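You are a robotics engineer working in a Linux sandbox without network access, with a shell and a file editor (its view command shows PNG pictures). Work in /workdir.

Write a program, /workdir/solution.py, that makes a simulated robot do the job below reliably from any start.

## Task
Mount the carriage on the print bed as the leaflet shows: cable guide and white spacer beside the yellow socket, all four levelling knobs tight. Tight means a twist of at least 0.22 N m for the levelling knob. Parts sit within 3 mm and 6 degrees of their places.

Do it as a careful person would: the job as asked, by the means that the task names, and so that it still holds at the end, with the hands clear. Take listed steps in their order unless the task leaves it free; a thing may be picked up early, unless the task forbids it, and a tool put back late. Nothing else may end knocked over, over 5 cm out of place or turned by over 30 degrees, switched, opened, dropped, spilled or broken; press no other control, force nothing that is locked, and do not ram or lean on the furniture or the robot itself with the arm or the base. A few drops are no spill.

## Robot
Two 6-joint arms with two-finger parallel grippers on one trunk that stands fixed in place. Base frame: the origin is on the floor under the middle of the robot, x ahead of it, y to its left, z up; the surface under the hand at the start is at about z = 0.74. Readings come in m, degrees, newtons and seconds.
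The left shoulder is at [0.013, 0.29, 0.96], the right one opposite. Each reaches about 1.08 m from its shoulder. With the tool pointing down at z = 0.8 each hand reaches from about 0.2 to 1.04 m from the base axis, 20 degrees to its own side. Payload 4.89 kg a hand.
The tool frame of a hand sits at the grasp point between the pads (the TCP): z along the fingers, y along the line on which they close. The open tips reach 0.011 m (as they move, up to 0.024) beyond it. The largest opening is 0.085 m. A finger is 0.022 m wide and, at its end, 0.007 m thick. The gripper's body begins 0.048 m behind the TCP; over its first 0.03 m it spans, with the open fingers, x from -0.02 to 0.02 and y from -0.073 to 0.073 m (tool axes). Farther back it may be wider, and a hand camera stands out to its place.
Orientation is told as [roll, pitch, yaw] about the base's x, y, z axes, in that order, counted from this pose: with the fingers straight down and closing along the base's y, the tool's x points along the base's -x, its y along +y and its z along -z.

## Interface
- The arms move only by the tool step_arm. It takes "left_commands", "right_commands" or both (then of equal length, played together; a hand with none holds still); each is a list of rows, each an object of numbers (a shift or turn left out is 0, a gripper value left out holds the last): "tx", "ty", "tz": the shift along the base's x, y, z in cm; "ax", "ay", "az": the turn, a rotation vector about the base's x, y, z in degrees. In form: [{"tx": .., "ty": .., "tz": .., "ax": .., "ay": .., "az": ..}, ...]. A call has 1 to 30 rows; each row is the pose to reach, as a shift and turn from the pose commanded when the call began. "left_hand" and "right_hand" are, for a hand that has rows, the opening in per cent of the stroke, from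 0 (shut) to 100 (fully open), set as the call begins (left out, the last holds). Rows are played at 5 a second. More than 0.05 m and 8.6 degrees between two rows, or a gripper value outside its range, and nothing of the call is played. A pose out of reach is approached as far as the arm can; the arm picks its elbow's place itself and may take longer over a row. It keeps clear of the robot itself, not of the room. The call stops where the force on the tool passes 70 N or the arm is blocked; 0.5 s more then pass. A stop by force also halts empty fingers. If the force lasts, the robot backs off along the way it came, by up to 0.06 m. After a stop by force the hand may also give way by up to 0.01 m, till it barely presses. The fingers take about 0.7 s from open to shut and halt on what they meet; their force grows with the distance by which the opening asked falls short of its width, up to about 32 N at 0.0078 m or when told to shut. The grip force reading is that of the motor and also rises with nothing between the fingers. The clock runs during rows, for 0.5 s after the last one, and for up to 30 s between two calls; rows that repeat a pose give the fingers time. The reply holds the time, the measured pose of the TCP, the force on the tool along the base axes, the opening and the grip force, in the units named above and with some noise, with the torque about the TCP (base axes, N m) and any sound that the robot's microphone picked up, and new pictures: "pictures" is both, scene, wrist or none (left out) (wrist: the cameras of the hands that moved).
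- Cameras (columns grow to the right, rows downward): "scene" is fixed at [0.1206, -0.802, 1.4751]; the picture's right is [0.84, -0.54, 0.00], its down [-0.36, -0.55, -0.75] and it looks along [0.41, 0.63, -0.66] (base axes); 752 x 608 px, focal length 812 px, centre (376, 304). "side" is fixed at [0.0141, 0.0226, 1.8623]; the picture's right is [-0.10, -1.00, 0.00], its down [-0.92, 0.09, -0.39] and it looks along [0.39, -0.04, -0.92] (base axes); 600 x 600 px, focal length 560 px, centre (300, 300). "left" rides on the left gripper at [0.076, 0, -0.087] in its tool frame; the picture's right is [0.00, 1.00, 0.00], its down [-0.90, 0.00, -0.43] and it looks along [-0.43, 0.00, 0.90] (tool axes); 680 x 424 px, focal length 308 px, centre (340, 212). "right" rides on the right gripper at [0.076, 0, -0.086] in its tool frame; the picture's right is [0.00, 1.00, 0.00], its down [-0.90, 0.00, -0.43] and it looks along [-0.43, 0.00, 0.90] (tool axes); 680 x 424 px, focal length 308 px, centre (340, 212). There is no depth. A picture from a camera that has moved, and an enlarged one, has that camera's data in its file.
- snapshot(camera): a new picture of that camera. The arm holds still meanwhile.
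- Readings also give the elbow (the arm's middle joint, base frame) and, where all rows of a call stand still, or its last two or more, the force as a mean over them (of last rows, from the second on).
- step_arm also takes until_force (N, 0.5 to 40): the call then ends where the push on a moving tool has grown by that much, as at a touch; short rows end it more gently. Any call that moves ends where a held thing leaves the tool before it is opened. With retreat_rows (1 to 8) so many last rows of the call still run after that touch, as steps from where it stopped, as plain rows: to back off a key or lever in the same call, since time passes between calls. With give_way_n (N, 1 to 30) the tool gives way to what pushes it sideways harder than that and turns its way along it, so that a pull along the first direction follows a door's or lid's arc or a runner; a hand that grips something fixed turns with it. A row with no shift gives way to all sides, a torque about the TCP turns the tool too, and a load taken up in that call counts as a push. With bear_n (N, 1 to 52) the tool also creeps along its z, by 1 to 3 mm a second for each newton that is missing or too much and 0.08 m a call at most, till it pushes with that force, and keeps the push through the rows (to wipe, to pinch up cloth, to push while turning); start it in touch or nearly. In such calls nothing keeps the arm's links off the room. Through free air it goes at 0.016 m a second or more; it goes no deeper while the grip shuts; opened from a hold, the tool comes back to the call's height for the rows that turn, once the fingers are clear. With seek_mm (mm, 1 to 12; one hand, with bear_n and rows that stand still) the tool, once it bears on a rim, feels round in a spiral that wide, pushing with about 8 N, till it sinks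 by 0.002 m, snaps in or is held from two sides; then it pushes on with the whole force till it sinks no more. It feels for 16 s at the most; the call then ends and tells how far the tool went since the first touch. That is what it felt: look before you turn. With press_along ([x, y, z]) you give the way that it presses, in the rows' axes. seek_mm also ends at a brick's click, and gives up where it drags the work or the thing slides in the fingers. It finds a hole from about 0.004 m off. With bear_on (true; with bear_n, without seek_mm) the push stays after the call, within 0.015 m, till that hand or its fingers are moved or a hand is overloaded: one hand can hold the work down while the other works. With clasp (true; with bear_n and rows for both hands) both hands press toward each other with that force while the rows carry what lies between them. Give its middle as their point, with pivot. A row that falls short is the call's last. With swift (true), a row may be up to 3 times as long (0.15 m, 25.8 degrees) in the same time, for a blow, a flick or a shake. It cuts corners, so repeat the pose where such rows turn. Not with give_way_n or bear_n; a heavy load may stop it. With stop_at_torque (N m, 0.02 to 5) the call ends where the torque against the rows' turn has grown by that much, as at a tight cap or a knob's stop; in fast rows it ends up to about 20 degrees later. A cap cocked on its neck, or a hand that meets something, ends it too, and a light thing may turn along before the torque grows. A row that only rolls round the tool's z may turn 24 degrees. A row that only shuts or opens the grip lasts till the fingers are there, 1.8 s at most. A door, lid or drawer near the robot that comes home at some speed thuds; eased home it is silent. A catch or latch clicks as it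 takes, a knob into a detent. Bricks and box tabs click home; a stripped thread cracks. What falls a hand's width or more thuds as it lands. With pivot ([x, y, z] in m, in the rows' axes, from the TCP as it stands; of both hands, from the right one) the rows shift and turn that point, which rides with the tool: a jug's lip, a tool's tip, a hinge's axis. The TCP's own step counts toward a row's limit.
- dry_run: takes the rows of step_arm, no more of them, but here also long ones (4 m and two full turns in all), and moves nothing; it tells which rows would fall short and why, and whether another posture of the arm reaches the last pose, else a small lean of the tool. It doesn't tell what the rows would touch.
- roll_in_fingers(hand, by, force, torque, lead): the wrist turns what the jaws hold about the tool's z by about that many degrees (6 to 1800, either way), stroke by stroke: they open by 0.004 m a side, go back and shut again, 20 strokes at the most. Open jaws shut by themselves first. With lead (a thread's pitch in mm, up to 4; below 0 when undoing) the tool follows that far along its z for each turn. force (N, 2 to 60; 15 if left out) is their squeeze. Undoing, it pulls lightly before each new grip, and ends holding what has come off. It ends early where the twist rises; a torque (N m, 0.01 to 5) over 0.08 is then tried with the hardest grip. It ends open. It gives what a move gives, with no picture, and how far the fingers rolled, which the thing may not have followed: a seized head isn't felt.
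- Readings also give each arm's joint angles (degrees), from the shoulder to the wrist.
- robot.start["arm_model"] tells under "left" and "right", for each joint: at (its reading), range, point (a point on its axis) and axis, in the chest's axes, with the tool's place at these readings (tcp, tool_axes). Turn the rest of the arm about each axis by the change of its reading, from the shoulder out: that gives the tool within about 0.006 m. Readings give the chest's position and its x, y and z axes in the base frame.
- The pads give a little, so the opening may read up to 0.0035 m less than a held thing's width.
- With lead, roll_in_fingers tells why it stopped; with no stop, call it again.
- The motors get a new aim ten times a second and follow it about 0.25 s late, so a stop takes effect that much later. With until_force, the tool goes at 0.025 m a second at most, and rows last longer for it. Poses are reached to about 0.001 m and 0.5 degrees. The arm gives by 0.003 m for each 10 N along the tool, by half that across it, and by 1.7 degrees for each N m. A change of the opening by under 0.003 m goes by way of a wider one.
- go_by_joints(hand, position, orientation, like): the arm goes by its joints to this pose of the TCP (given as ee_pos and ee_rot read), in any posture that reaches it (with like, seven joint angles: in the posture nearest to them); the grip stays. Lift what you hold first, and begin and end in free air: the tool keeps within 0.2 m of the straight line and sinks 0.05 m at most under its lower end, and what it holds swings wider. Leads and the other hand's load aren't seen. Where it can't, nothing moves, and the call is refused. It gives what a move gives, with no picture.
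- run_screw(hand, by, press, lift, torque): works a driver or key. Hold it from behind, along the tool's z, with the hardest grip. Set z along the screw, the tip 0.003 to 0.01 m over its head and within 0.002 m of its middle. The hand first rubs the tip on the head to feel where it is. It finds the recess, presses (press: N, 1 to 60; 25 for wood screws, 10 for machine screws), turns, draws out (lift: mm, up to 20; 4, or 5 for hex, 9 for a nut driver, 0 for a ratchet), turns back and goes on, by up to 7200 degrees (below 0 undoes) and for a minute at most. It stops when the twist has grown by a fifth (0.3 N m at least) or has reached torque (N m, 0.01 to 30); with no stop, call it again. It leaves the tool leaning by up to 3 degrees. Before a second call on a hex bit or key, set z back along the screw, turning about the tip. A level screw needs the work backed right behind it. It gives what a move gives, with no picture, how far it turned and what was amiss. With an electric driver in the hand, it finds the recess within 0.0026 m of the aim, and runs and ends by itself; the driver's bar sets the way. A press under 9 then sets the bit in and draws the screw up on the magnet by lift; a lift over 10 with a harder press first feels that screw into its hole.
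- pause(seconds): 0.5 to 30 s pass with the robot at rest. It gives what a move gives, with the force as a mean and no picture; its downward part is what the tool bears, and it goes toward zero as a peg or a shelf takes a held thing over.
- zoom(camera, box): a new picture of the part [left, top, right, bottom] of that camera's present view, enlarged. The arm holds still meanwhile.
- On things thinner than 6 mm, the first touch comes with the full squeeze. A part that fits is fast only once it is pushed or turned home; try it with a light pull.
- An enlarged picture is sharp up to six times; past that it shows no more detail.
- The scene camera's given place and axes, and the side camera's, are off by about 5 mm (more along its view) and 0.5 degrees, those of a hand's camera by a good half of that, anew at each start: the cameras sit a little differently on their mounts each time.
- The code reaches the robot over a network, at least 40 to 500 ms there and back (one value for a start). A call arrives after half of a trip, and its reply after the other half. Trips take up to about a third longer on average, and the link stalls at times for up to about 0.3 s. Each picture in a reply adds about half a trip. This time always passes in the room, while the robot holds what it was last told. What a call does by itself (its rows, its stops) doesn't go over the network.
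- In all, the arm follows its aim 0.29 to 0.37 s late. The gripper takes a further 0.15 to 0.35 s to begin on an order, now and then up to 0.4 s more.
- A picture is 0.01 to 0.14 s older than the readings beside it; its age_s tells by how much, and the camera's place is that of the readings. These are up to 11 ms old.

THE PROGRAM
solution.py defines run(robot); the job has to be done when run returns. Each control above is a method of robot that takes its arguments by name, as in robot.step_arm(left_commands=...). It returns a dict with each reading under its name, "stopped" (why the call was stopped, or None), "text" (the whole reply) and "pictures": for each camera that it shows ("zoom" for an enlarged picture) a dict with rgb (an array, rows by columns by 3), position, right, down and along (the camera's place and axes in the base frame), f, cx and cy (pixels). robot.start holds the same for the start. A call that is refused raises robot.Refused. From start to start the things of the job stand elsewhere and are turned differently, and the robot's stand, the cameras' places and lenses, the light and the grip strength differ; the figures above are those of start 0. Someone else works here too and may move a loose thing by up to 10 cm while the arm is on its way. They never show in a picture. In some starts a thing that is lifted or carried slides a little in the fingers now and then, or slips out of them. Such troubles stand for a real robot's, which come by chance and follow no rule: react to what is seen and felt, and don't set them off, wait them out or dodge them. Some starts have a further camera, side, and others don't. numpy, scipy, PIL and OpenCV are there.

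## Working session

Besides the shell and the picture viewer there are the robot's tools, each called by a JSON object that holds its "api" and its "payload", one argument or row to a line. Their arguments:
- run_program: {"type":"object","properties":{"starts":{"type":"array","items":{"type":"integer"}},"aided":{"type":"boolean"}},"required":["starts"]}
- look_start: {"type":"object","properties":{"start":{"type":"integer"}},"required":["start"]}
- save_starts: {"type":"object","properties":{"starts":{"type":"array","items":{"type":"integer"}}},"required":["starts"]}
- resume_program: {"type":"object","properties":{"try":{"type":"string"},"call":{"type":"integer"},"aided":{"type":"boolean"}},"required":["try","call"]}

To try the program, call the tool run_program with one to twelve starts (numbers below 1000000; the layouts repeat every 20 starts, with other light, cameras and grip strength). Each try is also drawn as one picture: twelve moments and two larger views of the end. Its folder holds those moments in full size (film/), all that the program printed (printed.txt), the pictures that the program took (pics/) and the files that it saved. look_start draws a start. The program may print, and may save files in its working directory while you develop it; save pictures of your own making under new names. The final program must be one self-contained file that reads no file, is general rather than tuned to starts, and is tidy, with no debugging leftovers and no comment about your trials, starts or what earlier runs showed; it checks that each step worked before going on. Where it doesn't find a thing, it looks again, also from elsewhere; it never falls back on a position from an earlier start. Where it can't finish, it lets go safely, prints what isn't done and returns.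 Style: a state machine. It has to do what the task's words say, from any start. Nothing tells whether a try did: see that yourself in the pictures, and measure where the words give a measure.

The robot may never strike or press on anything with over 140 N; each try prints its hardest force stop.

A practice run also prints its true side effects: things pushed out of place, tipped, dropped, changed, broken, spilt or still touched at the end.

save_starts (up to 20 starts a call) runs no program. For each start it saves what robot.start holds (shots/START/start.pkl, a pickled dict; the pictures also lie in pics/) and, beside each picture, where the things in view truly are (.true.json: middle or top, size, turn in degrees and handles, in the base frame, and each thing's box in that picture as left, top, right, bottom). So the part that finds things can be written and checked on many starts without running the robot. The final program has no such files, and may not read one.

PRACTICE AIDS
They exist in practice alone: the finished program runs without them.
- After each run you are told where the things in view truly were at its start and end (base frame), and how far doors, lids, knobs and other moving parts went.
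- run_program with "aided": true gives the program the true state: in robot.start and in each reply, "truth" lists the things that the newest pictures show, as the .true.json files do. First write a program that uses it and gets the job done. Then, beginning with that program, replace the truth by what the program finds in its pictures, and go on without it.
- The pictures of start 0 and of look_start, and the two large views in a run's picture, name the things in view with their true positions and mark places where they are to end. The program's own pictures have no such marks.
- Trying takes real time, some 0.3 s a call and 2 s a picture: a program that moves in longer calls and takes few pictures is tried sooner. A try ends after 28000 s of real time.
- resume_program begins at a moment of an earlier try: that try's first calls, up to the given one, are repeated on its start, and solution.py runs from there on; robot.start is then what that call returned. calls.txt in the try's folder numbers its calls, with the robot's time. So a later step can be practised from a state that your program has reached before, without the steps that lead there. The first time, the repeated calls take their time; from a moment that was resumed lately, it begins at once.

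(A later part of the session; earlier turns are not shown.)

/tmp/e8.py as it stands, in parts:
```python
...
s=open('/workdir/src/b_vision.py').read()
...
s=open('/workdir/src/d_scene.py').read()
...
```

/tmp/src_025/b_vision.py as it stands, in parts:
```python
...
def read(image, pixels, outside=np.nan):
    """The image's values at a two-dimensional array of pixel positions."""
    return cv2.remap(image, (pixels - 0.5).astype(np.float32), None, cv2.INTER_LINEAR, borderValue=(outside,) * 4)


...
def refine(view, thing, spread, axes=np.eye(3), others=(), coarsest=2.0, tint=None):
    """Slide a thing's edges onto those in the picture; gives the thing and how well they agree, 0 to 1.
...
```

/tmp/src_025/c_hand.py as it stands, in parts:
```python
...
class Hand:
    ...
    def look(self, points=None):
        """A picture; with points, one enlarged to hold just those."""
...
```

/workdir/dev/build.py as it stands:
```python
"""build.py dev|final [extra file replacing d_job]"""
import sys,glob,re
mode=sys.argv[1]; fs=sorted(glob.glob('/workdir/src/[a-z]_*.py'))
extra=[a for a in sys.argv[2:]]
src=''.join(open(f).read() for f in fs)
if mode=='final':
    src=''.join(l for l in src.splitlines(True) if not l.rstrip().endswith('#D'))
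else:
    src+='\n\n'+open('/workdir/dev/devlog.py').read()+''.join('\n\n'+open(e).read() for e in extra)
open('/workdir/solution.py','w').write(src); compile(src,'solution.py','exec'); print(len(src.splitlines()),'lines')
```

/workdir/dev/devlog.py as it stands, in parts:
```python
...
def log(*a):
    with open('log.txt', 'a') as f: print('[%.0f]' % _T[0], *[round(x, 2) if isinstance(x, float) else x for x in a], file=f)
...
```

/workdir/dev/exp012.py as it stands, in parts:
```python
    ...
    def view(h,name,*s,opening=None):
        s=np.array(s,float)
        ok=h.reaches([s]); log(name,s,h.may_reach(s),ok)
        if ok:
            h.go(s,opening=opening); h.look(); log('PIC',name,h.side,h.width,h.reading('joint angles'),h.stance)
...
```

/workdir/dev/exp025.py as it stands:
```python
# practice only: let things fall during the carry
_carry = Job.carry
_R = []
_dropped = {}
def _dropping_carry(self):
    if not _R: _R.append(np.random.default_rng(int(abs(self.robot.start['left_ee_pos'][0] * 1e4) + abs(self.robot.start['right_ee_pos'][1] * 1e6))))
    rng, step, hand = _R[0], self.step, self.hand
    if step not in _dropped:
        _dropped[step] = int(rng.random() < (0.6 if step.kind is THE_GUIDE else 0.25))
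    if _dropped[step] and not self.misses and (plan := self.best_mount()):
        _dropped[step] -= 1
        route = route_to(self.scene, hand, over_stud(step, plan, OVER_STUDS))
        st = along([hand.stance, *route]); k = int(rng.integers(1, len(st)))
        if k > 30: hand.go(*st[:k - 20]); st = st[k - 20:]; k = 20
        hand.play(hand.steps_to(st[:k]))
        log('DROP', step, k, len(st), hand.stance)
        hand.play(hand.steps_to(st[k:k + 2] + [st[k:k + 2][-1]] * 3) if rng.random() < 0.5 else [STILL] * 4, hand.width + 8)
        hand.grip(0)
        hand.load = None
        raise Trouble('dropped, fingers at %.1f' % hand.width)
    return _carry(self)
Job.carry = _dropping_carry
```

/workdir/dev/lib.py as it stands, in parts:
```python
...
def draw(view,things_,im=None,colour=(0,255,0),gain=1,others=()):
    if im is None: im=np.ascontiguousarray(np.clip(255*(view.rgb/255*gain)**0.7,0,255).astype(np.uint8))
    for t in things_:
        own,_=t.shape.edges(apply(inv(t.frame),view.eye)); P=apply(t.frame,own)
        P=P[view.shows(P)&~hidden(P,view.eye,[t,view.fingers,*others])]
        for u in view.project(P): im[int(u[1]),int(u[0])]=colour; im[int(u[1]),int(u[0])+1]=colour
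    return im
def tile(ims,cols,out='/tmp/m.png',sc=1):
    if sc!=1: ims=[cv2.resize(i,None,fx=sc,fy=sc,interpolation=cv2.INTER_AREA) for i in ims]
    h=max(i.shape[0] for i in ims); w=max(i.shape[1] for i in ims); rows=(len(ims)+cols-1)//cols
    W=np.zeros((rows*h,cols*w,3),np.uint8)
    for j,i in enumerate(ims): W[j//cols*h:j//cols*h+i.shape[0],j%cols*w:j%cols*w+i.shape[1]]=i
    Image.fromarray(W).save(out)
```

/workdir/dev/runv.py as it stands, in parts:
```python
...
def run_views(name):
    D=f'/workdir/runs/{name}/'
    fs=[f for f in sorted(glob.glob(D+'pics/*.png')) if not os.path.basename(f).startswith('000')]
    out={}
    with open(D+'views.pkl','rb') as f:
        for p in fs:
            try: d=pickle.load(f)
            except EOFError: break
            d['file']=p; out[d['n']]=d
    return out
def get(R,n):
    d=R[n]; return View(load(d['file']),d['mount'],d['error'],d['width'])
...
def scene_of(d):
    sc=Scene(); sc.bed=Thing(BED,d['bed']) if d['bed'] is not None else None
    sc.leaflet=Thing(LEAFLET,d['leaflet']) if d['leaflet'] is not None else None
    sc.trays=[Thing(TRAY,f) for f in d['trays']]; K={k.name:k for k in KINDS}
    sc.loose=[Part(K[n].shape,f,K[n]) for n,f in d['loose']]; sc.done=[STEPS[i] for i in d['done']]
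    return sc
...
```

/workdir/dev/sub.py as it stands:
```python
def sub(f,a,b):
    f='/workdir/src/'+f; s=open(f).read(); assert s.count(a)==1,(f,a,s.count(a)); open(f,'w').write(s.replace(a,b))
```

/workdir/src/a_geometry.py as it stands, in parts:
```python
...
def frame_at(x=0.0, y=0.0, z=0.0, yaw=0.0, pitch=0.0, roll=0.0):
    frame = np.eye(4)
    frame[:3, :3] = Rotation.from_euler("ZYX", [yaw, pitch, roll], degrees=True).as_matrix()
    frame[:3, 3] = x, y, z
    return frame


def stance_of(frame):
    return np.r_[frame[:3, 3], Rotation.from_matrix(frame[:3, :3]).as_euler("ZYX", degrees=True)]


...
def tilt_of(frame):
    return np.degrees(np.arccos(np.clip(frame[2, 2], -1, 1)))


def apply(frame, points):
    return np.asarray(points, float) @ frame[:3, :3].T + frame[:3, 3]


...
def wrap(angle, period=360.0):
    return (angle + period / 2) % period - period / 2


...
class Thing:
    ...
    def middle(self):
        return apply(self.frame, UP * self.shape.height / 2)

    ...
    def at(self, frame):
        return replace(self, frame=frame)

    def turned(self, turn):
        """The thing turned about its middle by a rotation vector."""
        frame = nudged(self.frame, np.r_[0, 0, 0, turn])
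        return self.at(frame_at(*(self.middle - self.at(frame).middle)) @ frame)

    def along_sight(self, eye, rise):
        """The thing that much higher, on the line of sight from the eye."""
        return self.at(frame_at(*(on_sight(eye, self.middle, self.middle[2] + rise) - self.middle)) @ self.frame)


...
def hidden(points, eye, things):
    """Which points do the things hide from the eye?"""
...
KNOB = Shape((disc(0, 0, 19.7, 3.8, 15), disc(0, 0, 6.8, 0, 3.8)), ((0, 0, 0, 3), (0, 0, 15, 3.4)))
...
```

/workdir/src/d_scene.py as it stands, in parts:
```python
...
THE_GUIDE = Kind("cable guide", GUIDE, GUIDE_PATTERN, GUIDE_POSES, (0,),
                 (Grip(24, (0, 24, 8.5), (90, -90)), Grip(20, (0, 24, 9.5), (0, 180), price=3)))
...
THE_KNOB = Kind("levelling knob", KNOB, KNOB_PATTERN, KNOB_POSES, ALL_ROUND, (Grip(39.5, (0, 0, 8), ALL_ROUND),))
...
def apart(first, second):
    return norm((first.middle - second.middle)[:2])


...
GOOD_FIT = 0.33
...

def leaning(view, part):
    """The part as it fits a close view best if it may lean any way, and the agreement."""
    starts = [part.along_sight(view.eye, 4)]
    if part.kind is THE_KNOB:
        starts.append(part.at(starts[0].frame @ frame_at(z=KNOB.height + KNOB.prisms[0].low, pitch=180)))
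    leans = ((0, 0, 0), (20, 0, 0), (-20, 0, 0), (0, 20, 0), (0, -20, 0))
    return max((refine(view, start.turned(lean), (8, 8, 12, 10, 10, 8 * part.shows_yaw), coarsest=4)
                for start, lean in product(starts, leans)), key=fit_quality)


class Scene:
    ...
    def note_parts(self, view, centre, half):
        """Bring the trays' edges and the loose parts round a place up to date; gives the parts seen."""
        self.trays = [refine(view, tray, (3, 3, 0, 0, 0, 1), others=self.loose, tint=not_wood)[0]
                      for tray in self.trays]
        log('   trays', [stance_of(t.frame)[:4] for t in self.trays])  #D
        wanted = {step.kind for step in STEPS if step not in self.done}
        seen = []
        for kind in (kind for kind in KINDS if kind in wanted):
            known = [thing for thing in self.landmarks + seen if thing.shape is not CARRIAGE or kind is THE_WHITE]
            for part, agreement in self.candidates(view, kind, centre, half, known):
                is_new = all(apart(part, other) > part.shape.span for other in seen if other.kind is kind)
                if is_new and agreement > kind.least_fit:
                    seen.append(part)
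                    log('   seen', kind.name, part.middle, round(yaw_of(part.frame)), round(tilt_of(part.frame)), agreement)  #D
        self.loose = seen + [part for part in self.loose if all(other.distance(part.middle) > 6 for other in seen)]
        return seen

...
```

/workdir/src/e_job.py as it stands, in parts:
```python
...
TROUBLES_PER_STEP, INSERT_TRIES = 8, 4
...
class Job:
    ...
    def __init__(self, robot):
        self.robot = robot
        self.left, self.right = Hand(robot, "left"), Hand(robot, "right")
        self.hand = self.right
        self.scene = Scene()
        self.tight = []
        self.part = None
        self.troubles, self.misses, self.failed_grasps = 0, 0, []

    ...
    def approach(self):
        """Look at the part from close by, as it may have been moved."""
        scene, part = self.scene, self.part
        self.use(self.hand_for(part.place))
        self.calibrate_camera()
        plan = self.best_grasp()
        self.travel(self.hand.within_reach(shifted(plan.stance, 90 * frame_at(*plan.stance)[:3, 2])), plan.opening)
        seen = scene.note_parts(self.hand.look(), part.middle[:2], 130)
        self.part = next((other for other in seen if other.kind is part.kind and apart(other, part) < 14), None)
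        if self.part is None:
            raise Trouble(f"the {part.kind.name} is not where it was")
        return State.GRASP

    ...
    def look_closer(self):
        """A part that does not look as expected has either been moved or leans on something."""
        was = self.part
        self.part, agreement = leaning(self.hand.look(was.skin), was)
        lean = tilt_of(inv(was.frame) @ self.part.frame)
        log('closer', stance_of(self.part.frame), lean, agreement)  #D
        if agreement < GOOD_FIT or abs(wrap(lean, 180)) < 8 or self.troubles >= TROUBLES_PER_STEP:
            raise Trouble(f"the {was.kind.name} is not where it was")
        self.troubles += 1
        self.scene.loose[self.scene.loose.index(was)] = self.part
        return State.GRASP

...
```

{"api": "run_program", "payload": {
  "starts": [1,18,16,2,7,12],
  "aided": true
}}

```text
start 1: the program ran to its end; ended at 755 s after 271 calls; force stops 0; side effects: none; picture: runs/026_start1/film.png
truly, at the start (base frame, m): heated print bed middle [0.412, 0.05, 0.761], turned 14.0 degrees; cable guide middle [0.351, -0.446, 0.747], turned -77.0 degrees; short spacer middle [0.451, -0.35, 0.751], turned -56.0 degrees; tall spacer middle [0.572, -0.149, 0.747], turned -88.0 degrees; tall spacer middle [0.481, -0.246, 0.753], turned 2.0 degrees; tall spacer middle [0.375, -0.374, 0.749], turned 115.0 degrees; bed carriage middle [0.428, 0.378, 0.755], turned -99.0 degrees; levelling knob middle [0.351, -0.162, 0.751], turned -90.0 degrees; levelling knob middle [0.353, -0.262, 0.751], turned -148.0 degrees; levelling knob middle [0.443, -0.146, 0.751], turned 151.0 degrees; levelling knob middle [0.426, -0.232, 0.751], turned -90.0 degrees; print bed leaflet middle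 [0.72, 0.041, 0.873], turned -87.0 degrees; print bed fittings tray middle [0.421, -0.237, 0.746], turned -90.0 degrees; print bed parts tray middle [0.428, 0.378, 0.746], turned -99.0 degrees
truly, at the end (base frame, m): heated print bed middle [0.412, 0.05, 0.761], turned 14.0 degrees; cable guide middle [0.321, -0.051, 0.754], turned -15.0 degrees; short spacer middle [0.451, -0.35, 0.751], turned -56.0 degrees; tall spacer middle [0.572, -0.149, 0.747], turned -88.0 degrees; tall spacer middle [0.481, -0.246, 0.753], turned 2.0 degrees; tall spacer middle [0.375, -0.374, 0.749], turned 115.0 degrees; bed carriage middle [0.428, 0.378, 0.755], turned -99.0 degrees; levelling knob middle [0.351, -0.162, 0.751], turned -90.0 degrees; levelling knob middle [0.353, -0.262, 0.751], turned -148.0 degrees; levelling knob middle [0.443, -0.146, 0.751], turned 151.0 degrees; levelling knob middle [0.426, -0.232, 0.751], turned -90.0 degrees; print bed parts tray middle [0.428, 0.378, 0.746], turned -99.0 degrees
Trouble in CARRY: the part slipped out of the fingers
Trouble in LOOK_CLOSER: the cable guide is not where it was
Trouble in LOOK_CLOSER: the cable guide is not where it was
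Trouble in LOOK_CLOSER: the cable guide is not where it was
Trouble in LOOK_CLOSER: the cable guide is not where it was
Trouble in LOOK_CLOSER: the cable guide is not where it was
Trouble in LOOK_CLOSER: the cable guide is not where it was
Trouble in LOOK_CLOSER: the cable guide is not where it was
Trouble in LOOK_CLOSER: the cable guide is not where it was
Not done: the cable guide at (-80, 80) mm on the bed is not mounted; the white spacer at (-80, 80) mm on the bed is not mounted; the orange spacer at (80, 80) mm on the bed is not mounted; the orange spacer at (-80, -80) mm on the bed is not mounted; the orange spacer at (80, -80) mm on the bed is not mounted; the carriage at (0, 0) mm on the bed is not mounted; the levelling knob at (-80, 80) mm on the bed is not mounted; the levelling knob at (80, -80) mm on the bed is not mounted; the levelling knob at (80, 80) mm on the bed is not mounted; the levelling knob at (-80, -80) mm on the bed is not mounted

start 18: the program ran to its end; ended at 1481 s after 647 calls; force stops 0; side effects: none; picture: runs/026_start18/film.png
truly, at the start (base frame, m): heated print bed middle [0.369, 0.004, 0.761], turned -106.0 degrees; cable guide middle [0.476, -0.391, 0.751], turned -166.0 degrees; short spacer middle [0.397, -0.412, 0.751], turned -170.0 degrees; tall spacer middle [0.455, -0.189, 0.753], turned 36.0 degrees; tall spacer middle [0.474, -0.323, 0.753], turned 102.0 degrees; tall spacer middle [0.348, -0.392, 0.753], turned -86.0 degrees; bed carriage middle [0.355, 0.308, 0.755], turned -77.0 degrees; levelling knob middle [0.3, -0.242, 0.751], turned -84.0 degrees; levelling knob middle [0.307, -0.311, 0.751], turned -84.0 degrees; levelling knob middle [0.358, -0.211, 0.751], turned 165.0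 degrees; levelling knob middle [0.381, -0.304, 0.751], turned -84.0 degrees; print bed leaflet middle [0.638, -0.066, 0.873], turned -87.0 degrees; print bed fittings tray middle [0.377, -0.31, 0.746], turned -84.0 degrees
truly, at the end (base frame, m): heated print bed middle [0.364, 0.002, 0.761], turned -106.0 degrees; cable guide middle [0.475, 0.055, 0.754], turned -106.0 degrees; short spacer middle [0.463, 0.057, 0.757], turned -94.0 degrees; tall spacer middle [0.419, -0.097, 0.756], turned 20.0 degrees; tall spacer middle [0.309, 0.101, 0.756], turned 115.0 degrees; tall spacer middle [0.265, -0.053, 0.756], turned -86.0 degrees; bed carriage middle [0.364, 0.003, 0.776], turned -106.0 degrees; levelling knob middle [0.265, -0.053, 0.776], turned -162.0 degrees; levelling knob middle [0.309, 0.101, 0.776], turned -125.0 degrees; levelling knob middle [0.463, 0.057, 0.776], turned 52.0 degrees; levelling knob middle [0.419, -0.096, 0.776], turned -155.0 degrees
Trouble in CARRY: the part slipped out of the fingers
Trouble in CARRY: the part slipped out of the fingers
Trouble in CARRY: the part slipped out of the fingers
Trouble in CARRY: the part slipped out of the fingers
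The carriage is mounted and all four knobs are tight.

start 16: the program ran to its end; ended at 1644 s after 761 calls; force stops 0; side effects: none; picture: runs/026_start16/film.png
truly, at the start (base frame, m): heated print bed middle [0.648, 0.092, 0.761], turned -88.0 degrees; cable guide middle [0.592, -0.395, 0.747], turned -72.0 degrees; short spacer middle [0.628, -0.326, 0.747], turned -170.0 degrees; tall spacer middle [0.633, -0.062, 0.753], turned -168.0 degrees; tall spacer middle [0.663, -0.163, 0.753], turned 123.0 degrees; tall spacer middle [0.504, -0.323, 0.749], turned -22.0 degrees; bed carriage middle [0.589, 0.368, 0.755], turned -85.0 degrees; levelling knob middle [0.532, -0.106, 0.751], turned 104.0 degrees; levelling knob middle [0.52, -0.177, 0.751], turned -85.0 degrees; levelling knob middle [0.589, -0.101, 0.751], turned -85.0 degrees; levelling knob middle [0.594, -0.171, 0.751], turned -85.0 degrees; print bed parts tray middle [0.589, 0.368, 0.746], turned -85.0 degrees; print bed fittings tray middle [0.59, -0.176, 0.746], turned -85.0 degrees; print bed leaflet middle [0.912, 0.119, 0.873], turned -98.0 degrees
truly, at the end (base frame, m): heated print bed middle [0.646, 0.088, 0.761], turned -88.0 degrees; cable guide middle [0.735, 0.171, 0.754], turned -87.0 degrees; short spacer middle [0.723, 0.171, 0.757], turned -163.0 degrees; tall spacer middle [0.727, 0.01, 0.756], turned -173.0 degrees; tall spacer middle [0.564, 0.166, 0.756], turned 122.0 degrees; tall spacer middle [0.568, 0.005, 0.756], turned -23.0 degrees; bed carriage middle [0.646, 0.088, 0.776], turned -89.0 degrees; levelling knob middle [0.568, 0.006, 0.776], turned 28.0 degrees; levelling knob middle [0.564, 0.165, 0.776], turned -139.0 degrees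; levelling knob middle [0.723, 0.17, 0.776], turned -117.0 degrees; levelling knob middle [0.728, 0.01, 0.776], turned -171.0 degrees
Trouble in CARRY: the part slipped out of the fingers
Trouble in CARRY: the part slipped out of the fingers
Trouble in CARRY: the part slipped out of the fingers
Trouble in CARRY: the part slipped out of the fingers
Trouble in CARRY: the part slipped out of the fingers
Trouble in CARRY: the part slipped out of the fingers
The carriage is mounted and all four knobs are tight.

start 2: the program ran to its end; ended at 1148 s after 386 calls; force stops 0; side effects: none; picture: runs/026_start2/film.png
truly, at the start (base frame, m): heated print bed middle [0.635, 0.073, 0.761], turned -95.0 degrees; cable guide middle [0.709, -0.294, 0.751], turned -133.0 degrees; short spacer middle [0.684, -0.348, 0.747], turned 149.0 degrees; tall spacer middle [0.796, -0.095, 0.749], turned 127.0 degrees; tall spacer middle [0.734, -0.237, 0.753], turned -97.0 degrees; tall spacer middle [0.581, -0.287, 0.753], turned -88.0 degrees; bed carriage middle [0.653, 0.379, 0.755], turned -94.0 degrees; levelling knob middle [0.551, -0.139, 0.751], turned 151.0 degrees; levelling knob middle [0.548, -0.236, 0.751], turned 76.0 degrees; levelling knob middle [0.647, -0.12, 0.751], turned -79.0 degrees; levelling knob middle [0.61, -0.224, 0.751], turned 164.0 degrees; print bed fittings tray middle [0.648, -0.214, 0.746], turned -88.0 degrees; print bed parts tray middle [0.653, 0.379, 0.746], turned -94.0 degrees
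truly, at the end (base frame, m): heated print bed middle [0.635, 0.073, 0.761], turned -95.0 degrees; cable guide middle [0.635, 0.073, 0.769], turned -5.0 degrees; short spacer middle [0.684, -0.348, 0.747], turned 149.0 degrees; tall spacer middle [0.796, -0.095, 0.749], turned 127.0 degrees; tall spacer middle [0.734, -0.237, 0.753], turned -97.0 degrees; tall spacer middle [0.581, -0.287, 0.753], turned -88.0 degrees; bed carriage middle [0.653, 0.379, 0.755], turned -94.0 degrees; levelling knob middle [0.551, -0.139, 0.751], turned 151.0 degrees; levelling knob middle [0.548, -0.236, 0.751], turned 76.0 degrees; levelling knob middle [0.647, -0.12, 0.751], turned -79.0 degrees; levelling knob middle [0.61, -0.224, 0.751], turned 164.0 degrees
Trouble in CARRY: the part slipped out of the fingers
Trouble in GRASP: there is no room to grip the cable guide
Trouble in LOOK_CLOSER: the cable guide is not where it was
Trouble in LOOK_CLOSER: the cable guide is not where it was
Trouble in LOOK_CLOSER: the cable guide is not where it was
Trouble in LOOK_CLOSER: the cable guide is not where it was
Trouble in LOOK_CLOSER: the cable guide is not where it was
Trouble in LOOK_CLOSER: the cable guide is not where it was
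Not done: the cable guide at (-80, 80) mm on the bed is not mounted; the white spacer at (-80, 80) mm on the bed is not mounted; the orange spacer at (80, 80) mm on the bed is not mounted; the orange spacer at (-80, -80) mm on the bed is not mounted; the orange spacer at (80, -80) mm on the bed is not mounted; the carriage at (0, 0) mm on the bed is not mounted; the levelling knob at (-80, 80) mm on the bed is not mounted; the levelling knob at (80, -80) mm on the bed is not mounted; the levelling knob at (80, 80) mm on the bed is not mounted; the levelling knob at (-80, -80) mm on the bed is not mounted

start 7: the program ran to its end; ended at 1509 s after 649 calls; force stops 0; side effects: none; picture: runs/026_start7/film.png
truly, at the start (base frame, m): heated print bed middle [0.398, 0.083, 0.761], turned -1.0 degrees; cable guide middle [0.65, -0.317, 0.747], turned 53.0 degrees; short spacer middle [0.407, -0.299, 0.751], turned -25.0 degrees; tall spacer middle [0.464, -0.116, 0.753], turned -5.0 degrees; tall spacer middle [0.652, -0.13, 0.749], turned -46.0 degrees; tall spacer middle [0.319, -0.241, 0.753], turned -54.0 degrees; bed carriage middle [0.43, 0.428, 0.755], turned -93.0 degrees; levelling knob middle [0.348, -0.096, 0.751], turned -150.0 degrees; levelling knob middle [0.351, -0.182, 0.751], turned -90.0 degrees; levelling knob middle [0.41, -0.097, 0.751], turned 87.0 degrees; levelling knob middle [0.414, -0.203, 0.751], turned 79.0 degrees; print bed leaflet middle [0.725, 0.116, 0.873], turned -90.0 degrees; print bed fittings tray middle [0.421, -0.187, 0.746], turned -90.0 degrees; print bed parts tray middle [0.43, 0.428, 0.746], turned -93.0 degrees
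truly, at the end (base frame, m): heated print bed middle [0.397, 0.079, 0.761], turned -2.0 degrees; cable guide middle [0.321, 0.174, 0.754], turned -3.0 degrees; short spacer middle [0.32, 0.161, 0.757], turned 169.0 degrees; tall spacer middle [0.479, 0.155, 0.756], turned -12.0 degrees; tall spacer middle [0.473, -0.004, 0.756], turned -48.0 degrees; tall spacer middle [0.313, 0.002, 0.756], turned -58.0 degrees; bed carriage middle [0.397, 0.078, 0.776], turned 178.0 degrees; levelling knob middle [0.32, 0.162, 0.776], turned 64.0 degrees; levelling knob middle [0.48, 0.156, 0.776], turned -158.0 degrees; levelling knob middle [0.474, -0.004, 0.776], turned 6.0 degrees; levelling knob middle [0.314, 0.002, 0.776], turned 13.0 degrees; print bed parts tray middle [0.43, 0.428, 0.746], turned -93.0 degrees
Trouble in LOOK_CLOSER: the cable guide is not where it was
Trouble in CARRY: the part slipped out of the fingers
Trouble in CARRY: the part slipped out of the fingers
Trouble in GRASP: the fingers met something beside the orange spacer
The carriage is mounted and all four knobs are tight.

start 12: the program ran to its end; ended at 1471 s after 645 calls; force stops 0; side effects: none; picture: runs/026_start12/film.png
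truly, at the start (base frame, m): heated print bed middle [0.61, 0.081, 0.761], turned -84.0 degrees; cable guide middle [0.704, -0.28, 0.751], turned 141.0 degrees; short spacer middle [0.682, -0.389, 0.747], turned 51.0 degrees; tall spacer middle [0.709, -0.154, 0.753], turned -143.0 degrees; tall spacer middle [0.771, -0.204, 0.747], turned 89.0 degrees; tall spacer middle [0.543, -0.242, 0.753], turned 92.0 degrees; bed carriage middle [0.639, 0.359, 0.755], turned -95.0 degrees; levelling knob middle [0.551, -0.112, 0.751], turned -90.0 degrees; levelling knob middle [0.551, -0.182, 0.751], turned -90.0 degrees; levelling knob middle [0.626, -0.112, 0.751], turned -90.0 degrees; levelling knob middle [0.628, -0.207, 0.751], turned -24.0 degrees; print bed fittings tray middle [0.621, -0.187, 0.746], turned -90.0 degrees; print bed leaflet middle [0.907, 0.073, 0.873], turned -96.0 degrees; print bed parts tray middle [0.639, 0.359, 0.746], turned -95.0 degrees
truly, at the end (base frame, m): heated print bed middle [0.607, 0.079, 0.761], turned -84.0 degrees; cable guide middle [0.691, 0.167, 0.754], turned -84.0 degrees; short spacer middle [0.679, 0.165, 0.757], turned 59.0 degrees; tall spacer middle [0.694, 0.006, 0.756], turned -139.0 degrees; tall spacer middle [0.535, -0.009, 0.756], turned 147.0 degrees; tall spacer middle [0.519, 0.151, 0.756], turned 98.0 degrees; bed carriage middle [0.607, 0.078, 0.776], turned -85.0 degrees; levelling knob middle [0.535, -0.009, 0.776], turned -152.0 degrees; levelling knob middle [0.52, 0.15, 0.776], turned -142.0 degrees; levelling knob middle [0.679, 0.166, 0.776], turned -141.0 degrees; levelling knob middle [0.695, 0.007, 0.776], turned -118.0 degrees
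Trouble in CARRY: the part slipped out of the fingers
Trouble in CARRY: the part slipped out of the fingers
Trouble in CARRY: the part slipped out of the fingers
The carriage is mounted and all four knobs are tight.
```

```bash
cd /workdir; for s in 1 2; do echo == $s; grep -n -E "DROP|closer|still there|Trouble|seen cable|poses cable|\] grasp|set down|shut|STATE (REGRIP|INSERT|LOOK)" runs/026_start$s/log.txt | cut -c1-190 | head -48; done; grep -E "closer" runs/026_start{18,16,7,12}/log.txt | cut -c1-200
```

```text
== 1
34:[54]    poses cable guide [0.21 0.39 0.12 0.15 0.07 0.12 0.27 0.3 ]
35:[54]    seen cable guide [ 339.73 -448.41  747.99] -77 0 0.39
49:[54]    poses cable guide [0.21 0.4  0.17 0.16 0.09 0.18 0.25 0.31]
50:[54]    seen cable guide [ 339.4  -449.04  747.99] -77 0 0.4
59:[84]    poses cable guide [0.25 0.5  0.11 0.16 0.12 0.09 0.21 0.35]
60:[84]    seen cable guide [ 339.34 -448.77  747.99] -77 0 0.5
63:[84] grasp [ 362.73 -443.41  768.82   12.91    0.      0.  ] 32.0
65:[90] still there [0.54 0.54 0.  ] 0.47
67:[102] shut 24.2 [ 1.17 -0.59 -1.02  0.29  0.1   0.  ] 37.6
69:[106] DROP the cable guide at (-80, 80) mm on the bed 12 18 [324.6 -59.5 826.   73.7   0.3  -0.2]
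70:[110] Trouble in CARRY: the part slipped out of the fingers
103:[130]    poses cable guide [0.18 0.37 0.07 0.1  0.09 0.11 0.2  0.26]
104:[130]    seen cable guide [316.12 -57.63 747.99] -15 0 0.37
118:[130]    poses cable guide [0.17 0.38 0.05 0.05 0.07 0.09 0.14 0.19]
119:[130]    seen cable guide [316.68 -57.47 747.99] -15 0 0.38
131:[166]    poses cable guide [0.18 0.45 0.14 0.04 0.18 0.04 0.31 0.41]
132:[166]    seen cable guide [317.82 -60.65 747.99] -16 0 0.45
134:[166] grasp [310.62 -33.7  773.58 -15.68 -20.    -0.  ] 28.0
136:[186] still there [-0.81 -0.31  0.  ] 0.12
137:[186] STATE LOOK_CLOSER the cable guide at (-80, 80) mm on the bed
139:[186] closer [309.41 -58.83 749.04 -10.4  -15.32   5.17] 16.15 0.22
140:[186] Trouble in LOOK_CLOSER: the cable guide is not where it was
169:[211]    poses cable guide [0.17 0.37 0.07 0.09 0.09 0.1  0.19 0.25]
170:[211]    seen cable guide [315.78 -57.71 747.99] -15 0 0.37
184:[211]    poses cable guide [0.19 0.39 0.04 0.07 0.06 0.08 0.17 0.2 ]
185:[211]    seen cable guide [316.57 -57.56 747.99] -15 0 0.39
197:[246]    poses cable guide [0.16 0.42 0.1  0.05 0.18 0.05 0.27 0.38]
198:[246]    seen cable guide [317.7  -61.34 747.99] -16 0 0.42
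200:[246] grasp [310.52 -34.38 773.58 -15.73 -20.     0.  ] 28.0
202:[260] still there [-1.71  0.44  0.  ] 0.12
203:[260] STATE LOOK_CLOSER the cable guide at (-80, 80) mm on the bed
205:[260] closer [316.52 -60.01 743.08 -11.56 -18.22   6.  ] 19.15 0.19
206:[260] Trouble in LOOK_CLOSER: the cable guide is not where it was
235:[286]    poses cable guide [0.16 0.38 0.06 0.09 0.09 0.1  0.18 0.25]
236:[286]    seen cable guide [315.75 -57.59 747.99] -15 0 0.38
250:[286]    poses cable guide [0.2  0.39 0.1  0.07 0.08 0.09 0.16 0.19]
251:[286]    seen cable guide [316.59 -57.55 747.99] -15 0 0.39
263:[316]    poses cable guide [0.21 0.41 0.1  0.14 0.21 0.08 0.3  0.4 ]
264:[316]    seen cable guide [317.59 -61.09 747.99] -16 0 0.41
266:[316] grasp [310.34 -34.15 773.58 -15.58 -20.     0.  ] 28.0
268:[332] still there [-1.54  0.15  0.  ] 0.12
269:[332] STATE LOOK_CLOSER the cable guide at (-80, 80) mm on the bed
271:[332] closer [309.57 -58.71 748.58 -12.42 -13.68   2.63] 13.93 0.2
272:[332] Trouble in LOOK_CLOSER: the cable guide is not where it was
301:[358]    poses cable guide [0.18 0.38 0.08 0.1  0.09 0.12 0.19 0.25]
302:[358]    seen cable guide [316.06 -57.37 747.99] -15 0 0.38
316:[358]    poses cable guide [0.17 0.38 0.05 0.06 0.07 0.09 0.14 0.18]
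317:[358]    seen cable guide [316.5  -57.46 747.99] -16 0 0.38
== 2
43:[54]    poses cable guide [0.3  0.39 0.1  0.13 0.11 0.13 0.29 0.32]
44:[54]    seen cable guide [ 701.6  -286.51  751.49] -134 0 0.39
57:[54]    poses cable guide [0.26 0.38 0.04 0.1  0.09 0.11 0.26 0.3 ]
58:[54]    seen cable guide [ 701.22 -286.55  751.49] -134 0 0.38
67:[88]    poses cable guide [0.2  0.43 0.09 0.13 0.07 0.09 0.21 0.3 ]
68:[88]    seen cable guide [ 701.17 -286.59  751.49] -133 0 0.43
72:[88] grasp [ 718.73 -302.95  772.32  -42.98    0.      0.  ] 32.0
74:[94] still there [-0.08 -0.55  0.  ] 0.42
76:[101] shut 24.0 [-0.53  0.75  0.38 -0.32  0.1  -0.4 ] 26.9
78:[105] DROP the cable guide at (-80, 80) mm on the bed 8 15 [731.6 -79.6 825.9 -24.1  -0.1   0.2]
79:[108] Trouble in CARRY: the part slipped out of the fingers
129:[130]    poses cable guide [0.26 0.28 0.16 0.21 0.2  0.11 0.27 0.36]
130:[130]    seen cable guide [731.19 -28.26 747.49] 66 180 0.36
141:[165]    poses cable guide [ 0.19  0.18  0.05  0.09  0.12 -0.04  0.21  0.36]
142:[165]    seen cable guide [731.22 -29.93 747.49] 67 180 0.41
145:[165] grasp [742.31 -34.74 768.12 -23.43 -30.    -0.  ] 32.0
147:[184] still there [-0.19  0.08  0.  ] 0.51
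149:[190] shut 24.0 [ 0.29 -0.26 -0.42 -0.37 -0.1   0.2 ] 26.9
151:[190] STATE REGRIP the cable guide at (-80, 80) mm on the bed
154:[198] set down [633.3  52.9 768.5 -95.2  60.1  -0.1] [634.44  65.53 780.98  -5.11   0.05 -89.9 ]
160:[210]    poses cable guide [ 0.19  0.19  0.01 -0.12  0.01 -0.02  0.13  0.16]
161:[210]    poses cable guide [0.29 0.26 0.29 0.08 0.12 0.04 0.16 0.14]
162:[210]    seen cable guide [635.04  70.55 779.94] -6 90 0.5
163:[210]    seen cable guide [636.27  22.02 754.49] -178 0 0.19
166:[210] Trouble in GRASP: there is no room to grip the cable guide
283:[332]    poses cable guide [ 0.13  0.09 -0.05 -0.01  0.04 -0.04  0.08  0.07]
284:[332]    seen cable guide [643.78  53.61 754.49] 27 0 0.13
292:[356]    poses cable guide [ 0.14  0.08 -0.02  0.02  0.04 -0.    0.09  0.09]
293:[356]    seen cable guide [639.87  53.26 754.49] 10 0 0.14
295:[356] grasp [635.72  76.9  775.32 -80.04   0.     0.  ] 32.0
297:[365] still there [-0.84 -1.71  0.  ] 0.09
298:[365] STATE LOOK_CLOSER the cable guide at (-80, 80) mm on the bed
300:[365] closer [633.95  49.83 758.68  -1.8   -0.93 -18.7 ] 18.72 0.21
301:[365] Trouble in LOOK_CLOSER: the cable guide is not where it was
422:[494]    poses cable guide [ 0.13  0.09 -0.05 -0.01  0.05 -0.03  0.07  0.07]
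423:[494]    seen cable guide [643.94  53.37 754.49] 28 0 0.13
431:[516]    poses cable guide [ 0.13  0.11 -0.02  0.04  0.06  0.01  0.08  0.1 ]
432:[516]    seen cable guide [639.82  53.8  754.49] 10 0 0.13
434:[516] grasp [635.7   77.44 775.32 -80.12   0.     0.  ] 32.0
436:[524] still there [-0.91 -1.72  0.  ] 0.09
437:[524] STATE LOOK_CLOSER the cable guide at (-80, 80) mm on the bed
439:[524] closer [633.93  50.94 755.36  -1.33   1.58  -8.38] 8.53 0.21
440:[524] Trouble in LOOK_CLOSER: the cable guide is not where it was
561:[647]    poses cable guide [ 0.14  0.07 -0.05 -0.01  0.05 -0.03  0.05  0.05]
562:[647]    seen cable guide [643.26  54.06 754.49] 18 0 0.14
570:[669]    poses cable guide [0.18 0.12 0.02 0.06 0.03 0.04 0.09 0.14]
571:[669]    seen cable guide [637.12  52.89 754.49] 3 0 0.18
573:[669] grasp [635.69  76.85 775.32 -86.6    0.     0.  ] 32.0
runs/026_start18/log.txt:[1276] closer [313.74  62.67 773.02  -0.15 -18.7  -12.82] 22.54 0.44
runs/026_start7/log.txt:[96] closer [ 657.45 -329.21  744.86   51.99    7.36   24.28] 25.31 0.21
```

```bash
cd /workdir; sed -i "s#fs=\[f for f in sorted(glob.glob(D+'pics/\*.png'))#fs=[f for f in sorted(glob.glob(D+'pics/*.png'),key=lambda f:int(os.path.basename(f).split('_')[0]))#" dev/runv.py; sed -n '125,140p' runs/026_start1/log.txt | cut -c1-150 | grep PIC; sed -n '150,166p' runs/026_start2/log.txt | grep PIC; cat > /tmp/t9.py <<'E'
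from runv import *
R=run_views('026_start1'); ims=[]
for n in (21,22,23):
    d=R[n]; v=get(R,n); sc=scene_of(d); part=min(sc.loose,key=lambda p:norm(p.middle[:2]-d['stance'][:2]))
    th=[t for t in d['truth'] if 'guide' in t['name']]; print(n,th)
    ims.append(draw(v,[leaning(v,part)[0]] if n>21 else []))
R=run_views('026_start2')
for n in (26,):
    ims.append(draw(get(R,n),[]))
tile(ims,2,sc=0.8)
E
dev/py /tmp/t9.py
```

```text
[166] PIC 21 right [331.8  -9.4 865.6  74.9   9.8  -0.2] 31.9
[186] PIC 22 right [308.4 -35.3 792.1 -15.5 -20.    0. ] 28.1
[186] PIC 23 right [308.4 -35.3 792.1 -15.5 -20.    0. ] 28.1
[210] PIC 25 right [629.9 127.  850.6 -94.6 -35.2  -0.2] 32.4
21 [{'name': 'cable guide', 'centre': [0.321, -0.051, 0.754], 'size': [0.024, 0.045, 0.015], 'yaw': -15.0, 'tilt': 0, 'foot_top_z': [0.747, 0.762]}]
22 [{'name': 'cable guide', 'centre': [0.321, -0.051, 0.754], 'size': [0.024, 0.045, 0.015], 'yaw': -15.0, 'tilt': 0, 'foot_top_z': [0.747, 0.762]}]
23 [{'name': 'cable guide', 'centre': [0.321, -0.051, 0.754], 'size': [0.024, 0.045, 0.015], 'yaw': -15.0, 'tilt': 0, 'foot_top_z': [0.747, 0.762]}]
```

View /tmp/m.png

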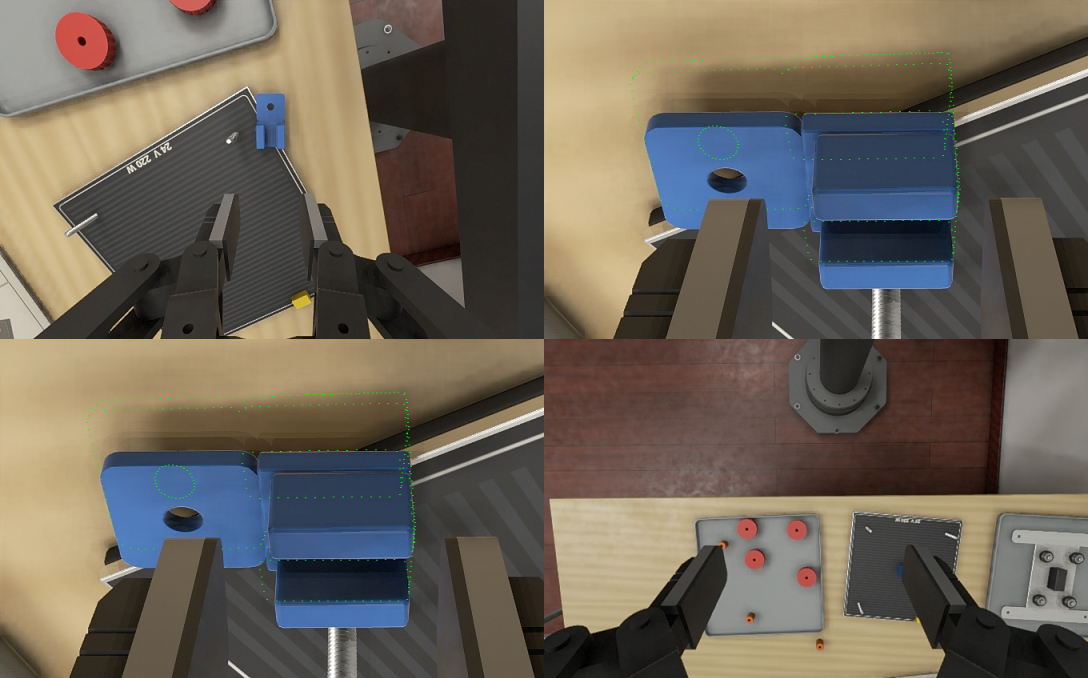

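```bash
cd /workdir; cat > /tmp/e3.py <<'E'
from sub import sub
sub('d_scene.py','''def leaning(view, part):
    """The part as it fits a close view best if it may lean any way, and the agreement."""
    starts = [part.along_sight(view.eye, 4)]
    if part.kind is THE_KNOB:
        starts.append(part.at(starts[0].frame @ frame_at(z=KNOB.height + KNOB.prisms[0].low, pitch=180)))
''','''def propped(view, part, seen_from):
    """The best fit of a part that may lean or lie higher on the line on which it was seen, and the agreement."""
    starts = [part.along_sight(seen_from, rise) for rise in (3, 8)]
    if part.kind is THE_KNOB:
        starts += [start.at(start.frame @ frame_at(z=KNOB.height + KNOB.prisms[0].low, pitch=180)) for start in starts]
''')
sub('d_scene.py','''                is_new = all(apart(part, other) > part.shape.span for other in seen if other.kind is kind)
''','''                is_new = all(apart(part, other) > part.shape.span and not hidden(part.middle[None], view.eye, [other])
                             for other in seen if other.kind is kind)
''')
sub('e_job.py','''        self.part = None
''','''        self.part = self.seen_from = None
''')
sub('e_job.py','''        seen = scene.note_parts(self.hand.look(), part.middle[:2], 130)
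''','''        view = self.hand.look()
        seen, self.seen_from = scene.note_parts(view, part.middle[:2], 130), view.eye
''')
sub('e_job.py','''        """A part that does not look as expected has either been moved or leans on something."""
        was = self.part
        self.part, agreement = leaning(self.hand.look(was.skin), was)
        lean = tilt_of(inv(was.frame) @ self.part.frame)
        log('closer', stance_of(self.part.frame), lean, agreement)  #D
        if agreement < GOOD_FIT or abs(wrap(lean, 180)) < 8 or self.troubles >= TROUBLES_PER_STEP:
''','''        """A part that does not look as expected has either been moved or is propped up by something."""
        was = self.part
        self.part, agreement = propped(self.hand.look(was.skin), was, self.seen_from)
        is_propped = tilt_of(inv(was.frame) @ self.part.frame) > 8 or self.part.middle[2] > was.middle[2] + 3
        log('closer', stance_of(self.part.frame), is_propped, agreement)  #D
        if agreement < GOOD_FIT or not is_propped or self.troubles >= TROUBLES_PER_STEP:
''')
E
dev/py /tmp/e3.py; cat > /tmp/t8.py <<'E'
from runv import *
ims=[]
for name in sys.argv[1:]:
    R=run_views(name); Lg=open(f'/workdir/runs/{name}/log.txt').read().split('\n')
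    ns=[int(Lg[i-1].split()[2]) for i,l in enumerate(Lg) if 'still there' in l and ('not where' in Lg[i+1] or 'LOOK_CLOSER' in Lg[i+1])]
    for n in ns[:2]:
        d=R[n]; v=get(R,n); sc=scene_of(d); part=min(sc.loose,key=lambda p:norm(p.middle[:2]-d['stance'][:2]))
        t=time.time(); best=propped(v,part,get(R,n-1).eye)
        mid=apply(best[0].frame,[0,11.5,7.5]) if part.kind is THE_GUIDE else best[0].middle
        th=min(d['truth'],key=lambda t:norm(1000*np.array(t['centre'])-mid))
        print(name,n,part.kind.name,f'{time.time()-t:.0f}s',round(best[1],2),'tilt was',round(tilt_of(part.frame)),'now',round(tilt_of(best[0].frame)),'true',th['tilt'],'rise %.1f'%(best[0].middle[2]-part.middle[2]),1000*np.array(th['centre'])-mid,flush=True)
        ims.append(draw(v,[best[0]]))
tile(ims,5,sc=0.4)
E
dev/py /tmp/t8.py $(grep -l -E "Trouble in GRASP: the .* not where|STATE LOOK_CLOSER" runs/02[0-6]_start*/log.txt | cut -d/ -f2)
cat > /tmp/t10.py <<'E'
from runv import *
R=run_views('026_start2'); d=R[25]; v=get(R,25); sc=scene_of(d)
part=[p for p in sc.loose if p.kind is THE_GUIDE][0]
seen=sc.note_parts(v,part.middle[:2],130)
tile([draw(v,seen)],1,out='/tmp/n.png',sc=1.3)
E
dev/py /tmp/t10.py | grep guide
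```

```text
020_start1 41 orange spacer 4s 0.3 tilt was 0 now 27 true 90 rise 12.1 [ 10.01  -1.21 -13.21]
020_start1 49 orange spacer 4s 0.32 tilt was 0 now 27 true 90 rise 8.6 [ 8.28 -1.58 -9.67]
020_start6 25 orange spacer 5s 0.16 tilt was 0 now 7 true 0 rise 10.4 [-39.44  48.28 -10.28]
020_start9 34 orange spacer 5s 0.17 tilt was 0 now 7 true 0 rise 12.8 [ 39.76  42.49 -12.54]
021_start14 14 cable guide 9s 0.17 tilt was 0 now 9 true 0 rise 19.8 [ 25.91  60.86 -19.7 ]
021_start16 129 levelling knob 9s 0.39 tilt was 0 now 23 true 157 rise 2.8 [-0.32  0.98  4.74]
021_start16 138 levelling knob 10s 0.38 tilt was 0 now 157 true 157 rise 6.3 [-0.3  -0.56  1.24]
021_start17 112 levelling knob 10s 0.41 tilt was 0 now 1 true 180 rise -5.3 [-0.31 -0.41  4.98]
021_start17 120 levelling knob 9s 0.43 tilt was 0 now 179 true 180 rise -1.3 [-0.51 -0.33  0.96]
021_start18 40 orange spacer 5s 0.15 tilt was 0 now 24 true 0 rise 13.2 [ 72.15   0.18 -12.94]
021_start19 71 levelling knob 11s 0.1 tilt was 0 now 21 true 0 rise 14.8 [-15.72 -78.88 -15.25]
022_start25 69 levelling knob 10s 0.12 tilt was 0 now 31 true 0 rise 12.8 [ 24.93 -34.02 -12.92]
023_start22 15 cable guide 8s 0.12 tilt was 0 now 20 true 0 rise 7.4 [19.64 53.97 -9.32]
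023_start23 26 orange spacer 4s 0.17 tilt was 0 now 21 true 0 rise 14.8 [-33.76 -39.72 -14.52]
023_start26 62 levelling knob 9s 0.09 tilt was 0 now 17 true 0 rise 4.6 [ -0.17 -36.21  -5.14]
023_start29 20 white spacer 4s 0.17 tilt was 0 now 6 true 0 rise 16.7 [-73.95  11.09 -16.95]
023_start32 78 levelling knob 8s 0.1 tilt was 0 now 27 true 0 rise 15.8 [ -6.86  15.13 -20.55]
023_start39 59 levelling knob 9s 0.12 tilt was 0 now 11 true 0 rise 32.7 [ 63.59 -37.27 -33.21]
023_start44 26 orange spacer 5s 0.15 tilt was 0 now 22 true 0 rise 13.8 [ 45.71 -82.47 -13.3 ]
024_start103 77 levelling knob 10s 0.08 tilt was 0 now 13 true 0 rise 12.0 [ -6.59  -9.06 -17.62]
024_start110 14 cable guide 10s 0.18 tilt was 0 now 30 true 0 rise 2.6 [-53.44 -23.63  -8.03]
024_start111 15 cable guide 9s 0.18 tilt was 0 now 10 true 0 rise 18.5 [ 60.67  35.73 -19.82]
024_start118 26 orange spacer 4s 0.14 tilt was 0 now 25 true 0 rise 19.1 [-47.92 -39.34 -19.  ]
025_start1 22 cable guide 9s 0.41 tilt was 0 now 15 true 14 rise 3.6 [ 0.12 -0.39  0.04]
025_start1 30 cable guide 8s 0.41 tilt was 0 now 14 true 14 rise 3.8 [ 0.19 -0.64  0.02]
025_start13 14 cable guide 8s 0.17 tilt was 0 now 17 true 0 rise 15.4 [ 48.48  33.13 -19.1 ]
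025_start14 36 white spacer 4s 0.05 tilt was 0 now 20 true 0 rise 4.1 [-50.26  42.61   1.18]
025_start16 161 levelling knob 9s 0.07 tilt was 0 now 154 true 0 rise 18.4 [ 55.25   2.46 -18.5 ]
025_start18 120 levelling knob 8s 0.42 tilt was 0 now 24 true 24 rise 3.2 [-0.09 -0.45 -0.13]
025_start18 130 levelling knob 8s 0.44 tilt was 0 now 23 true 24 rise 3.0 [-0.14 -0.64  0.08]
026_start1 22 cable guide 8s 0.42 tilt was 0 now 0 true 0 rise 7.5 [-0.23 -0.72 -1.38]
026_start1 31 cable guide 9s 0.45 tilt was 0 now 2 true 0 rise 4.9 [-2.15  0.67  1.32]
026_start18 120 levelling knob 9s 0.45 tilt was 0 now 22 true 25 rise 3.6 [-0.59 -0.47  0.09]
026_start2 40 cable guide 10s 0.22 tilt was 0 now 11 true 0 rise 7.6 [ 0.67 10.75  1.04]
026_start2 56 cable guide 8s 0.24 tilt was 0 now 1 true 0 rise 10.3 [ 0.61 10.12 -3.68]
026_start7 14 cable guide 9s 0.18 tilt was 0 now 22 true 0 rise 8.4 [-80.91 -29.83 -12.96]
   poses cable guide [ 0.19  0.19  0.01 -0.12  0.01 -0.02  0.13  0.16]
   poses cable guide [0.29 0.26 0.29 0.08 0.12 0.04 0.16 0.14]
   seen cable guide [635.04  70.55 779.94] -6 90 0.5003976727428284
```

```bash
cd /workdir; cat > /tmp/t11.py <<'E'
from runv import *
for name in sys.argv[1:]:
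    R=run_views(name); Lg=open(f'/workdir/runs/{name}/log.txt').read().split('\n')
    ns=[int(Lg[i-1].split()[2]) for i,l in enumerate(Lg) if 'still there' in l and ('not where' in Lg[i+1] or 'LOOK_CLOSER' in Lg[i+1])]
    for n in ns[:3]:
        d=R[n]; v=get(R,n); sc=scene_of(d); part=min(sc.loose,key=lambda p:norm(p.middle[:2]-d['stance'][:2]))
        if part.kind is not THE_KNOB: continue
        starts=[part.along_sight(get(R,n-1).eye,r) for r in (3,8)]
        fl=[s.at(s.frame @ frame_at(z=KNOB.height + KNOB.prisms[0].low, pitch=180)) for s in starts]
        leans = ((0, 0, 0), (20, 0, 0), (-20, 0, 0), (0, 20, 0), (0, -20, 0))
        f=lambda S:max(refine(v,s.turned(l),(8,8,12,10,10,0),coarsest=4)[1] for s in S for l in leans)
        th=min(d['truth'],key=lambda t:norm(1000*np.array(t['centre'])-part.middle))
        print(name,n,th['tilt'],round(f(starts),3),round(f(fl),3),flush=True)
E
dev/py /tmp/t11.py 021_start16 021_start17 025_start18 026_start18
```

```text
021_start16 129 157 0.395 0.383
021_start16 138 157 0.2 0.381
021_start16 147 157 0.362 0.38
021_start17 112 180 0.406 0.405
021_start17 120 180 0.423 0.43
021_start17 128 180 0.424 0.415
025_start18 120 24 0.424 0.311
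025_start18 130 24 0.444 0.327
025_start18 140 24 0.457 0.321
026_start18 120 25 0.445 0.326
```

```bash
cd /workdir; cat > /tmp/e4.py <<'E'
from sub import sub
sub('d_scene.py','''    return max((refine(view, start.turned(lean), (8, 8, 12, 10, 10, 8 * part.shows_yaw), coarsest=4)
                for start, lean in product(starts, leans)), key=fit_quality)
''','''    fits = [refine(view, start.turned(lean), (8, 8, 12, 10, 10, 8 * part.shows_yaw), coarsest=4)
            for start, lean in product(starts, leans)]
    # A knob's wheel fits either way up, so a fit that also explains its hub counts for more.
    return max(fits, key=lambda fit: fit[1] + 0.05 * (part.kind is THE_KNOB and tilt_of(fit[0].frame) > 90))
''')
E
dev/py /tmp/e4.py; dev/py /tmp/t8.py 021_start16 021_start17 025_start18 026_start18; (cd dev; python build.py dev exp025.py)
```

```text
021_start16 129 levelling knob 6s 0.38 tilt was 0 now 157 true 157 rise 6.3 [-0.58 -0.49  1.23]
021_start16 138 levelling knob 5s 0.38 tilt was 0 now 157 true 157 rise 6.3 [-0.3  -0.56  1.24]
021_start17 112 levelling knob 5s 0.4 tilt was 0 now 179 true 180 rise -1.1 [-0.04 -0.45  0.79]
021_start17 120 levelling knob 6s 0.43 tilt was 0 now 179 true 180 rise -1.3 [-0.51 -0.33  0.96]
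025_start18 120 levelling knob 5s 0.42 tilt was 0 now 24 true 24 rise 3.2 [-0.09 -0.45 -0.13]
025_start18 130 levelling knob 5s 0.44 tilt was 0 now 23 true 24 rise 3.0 [-0.14 -0.64  0.08]
026_start18 120 levelling knob 5s 0.45 tilt was 0 now 22 true 25 rise 3.6 [-0.59 -0.47  0.09]
1741 lines
```

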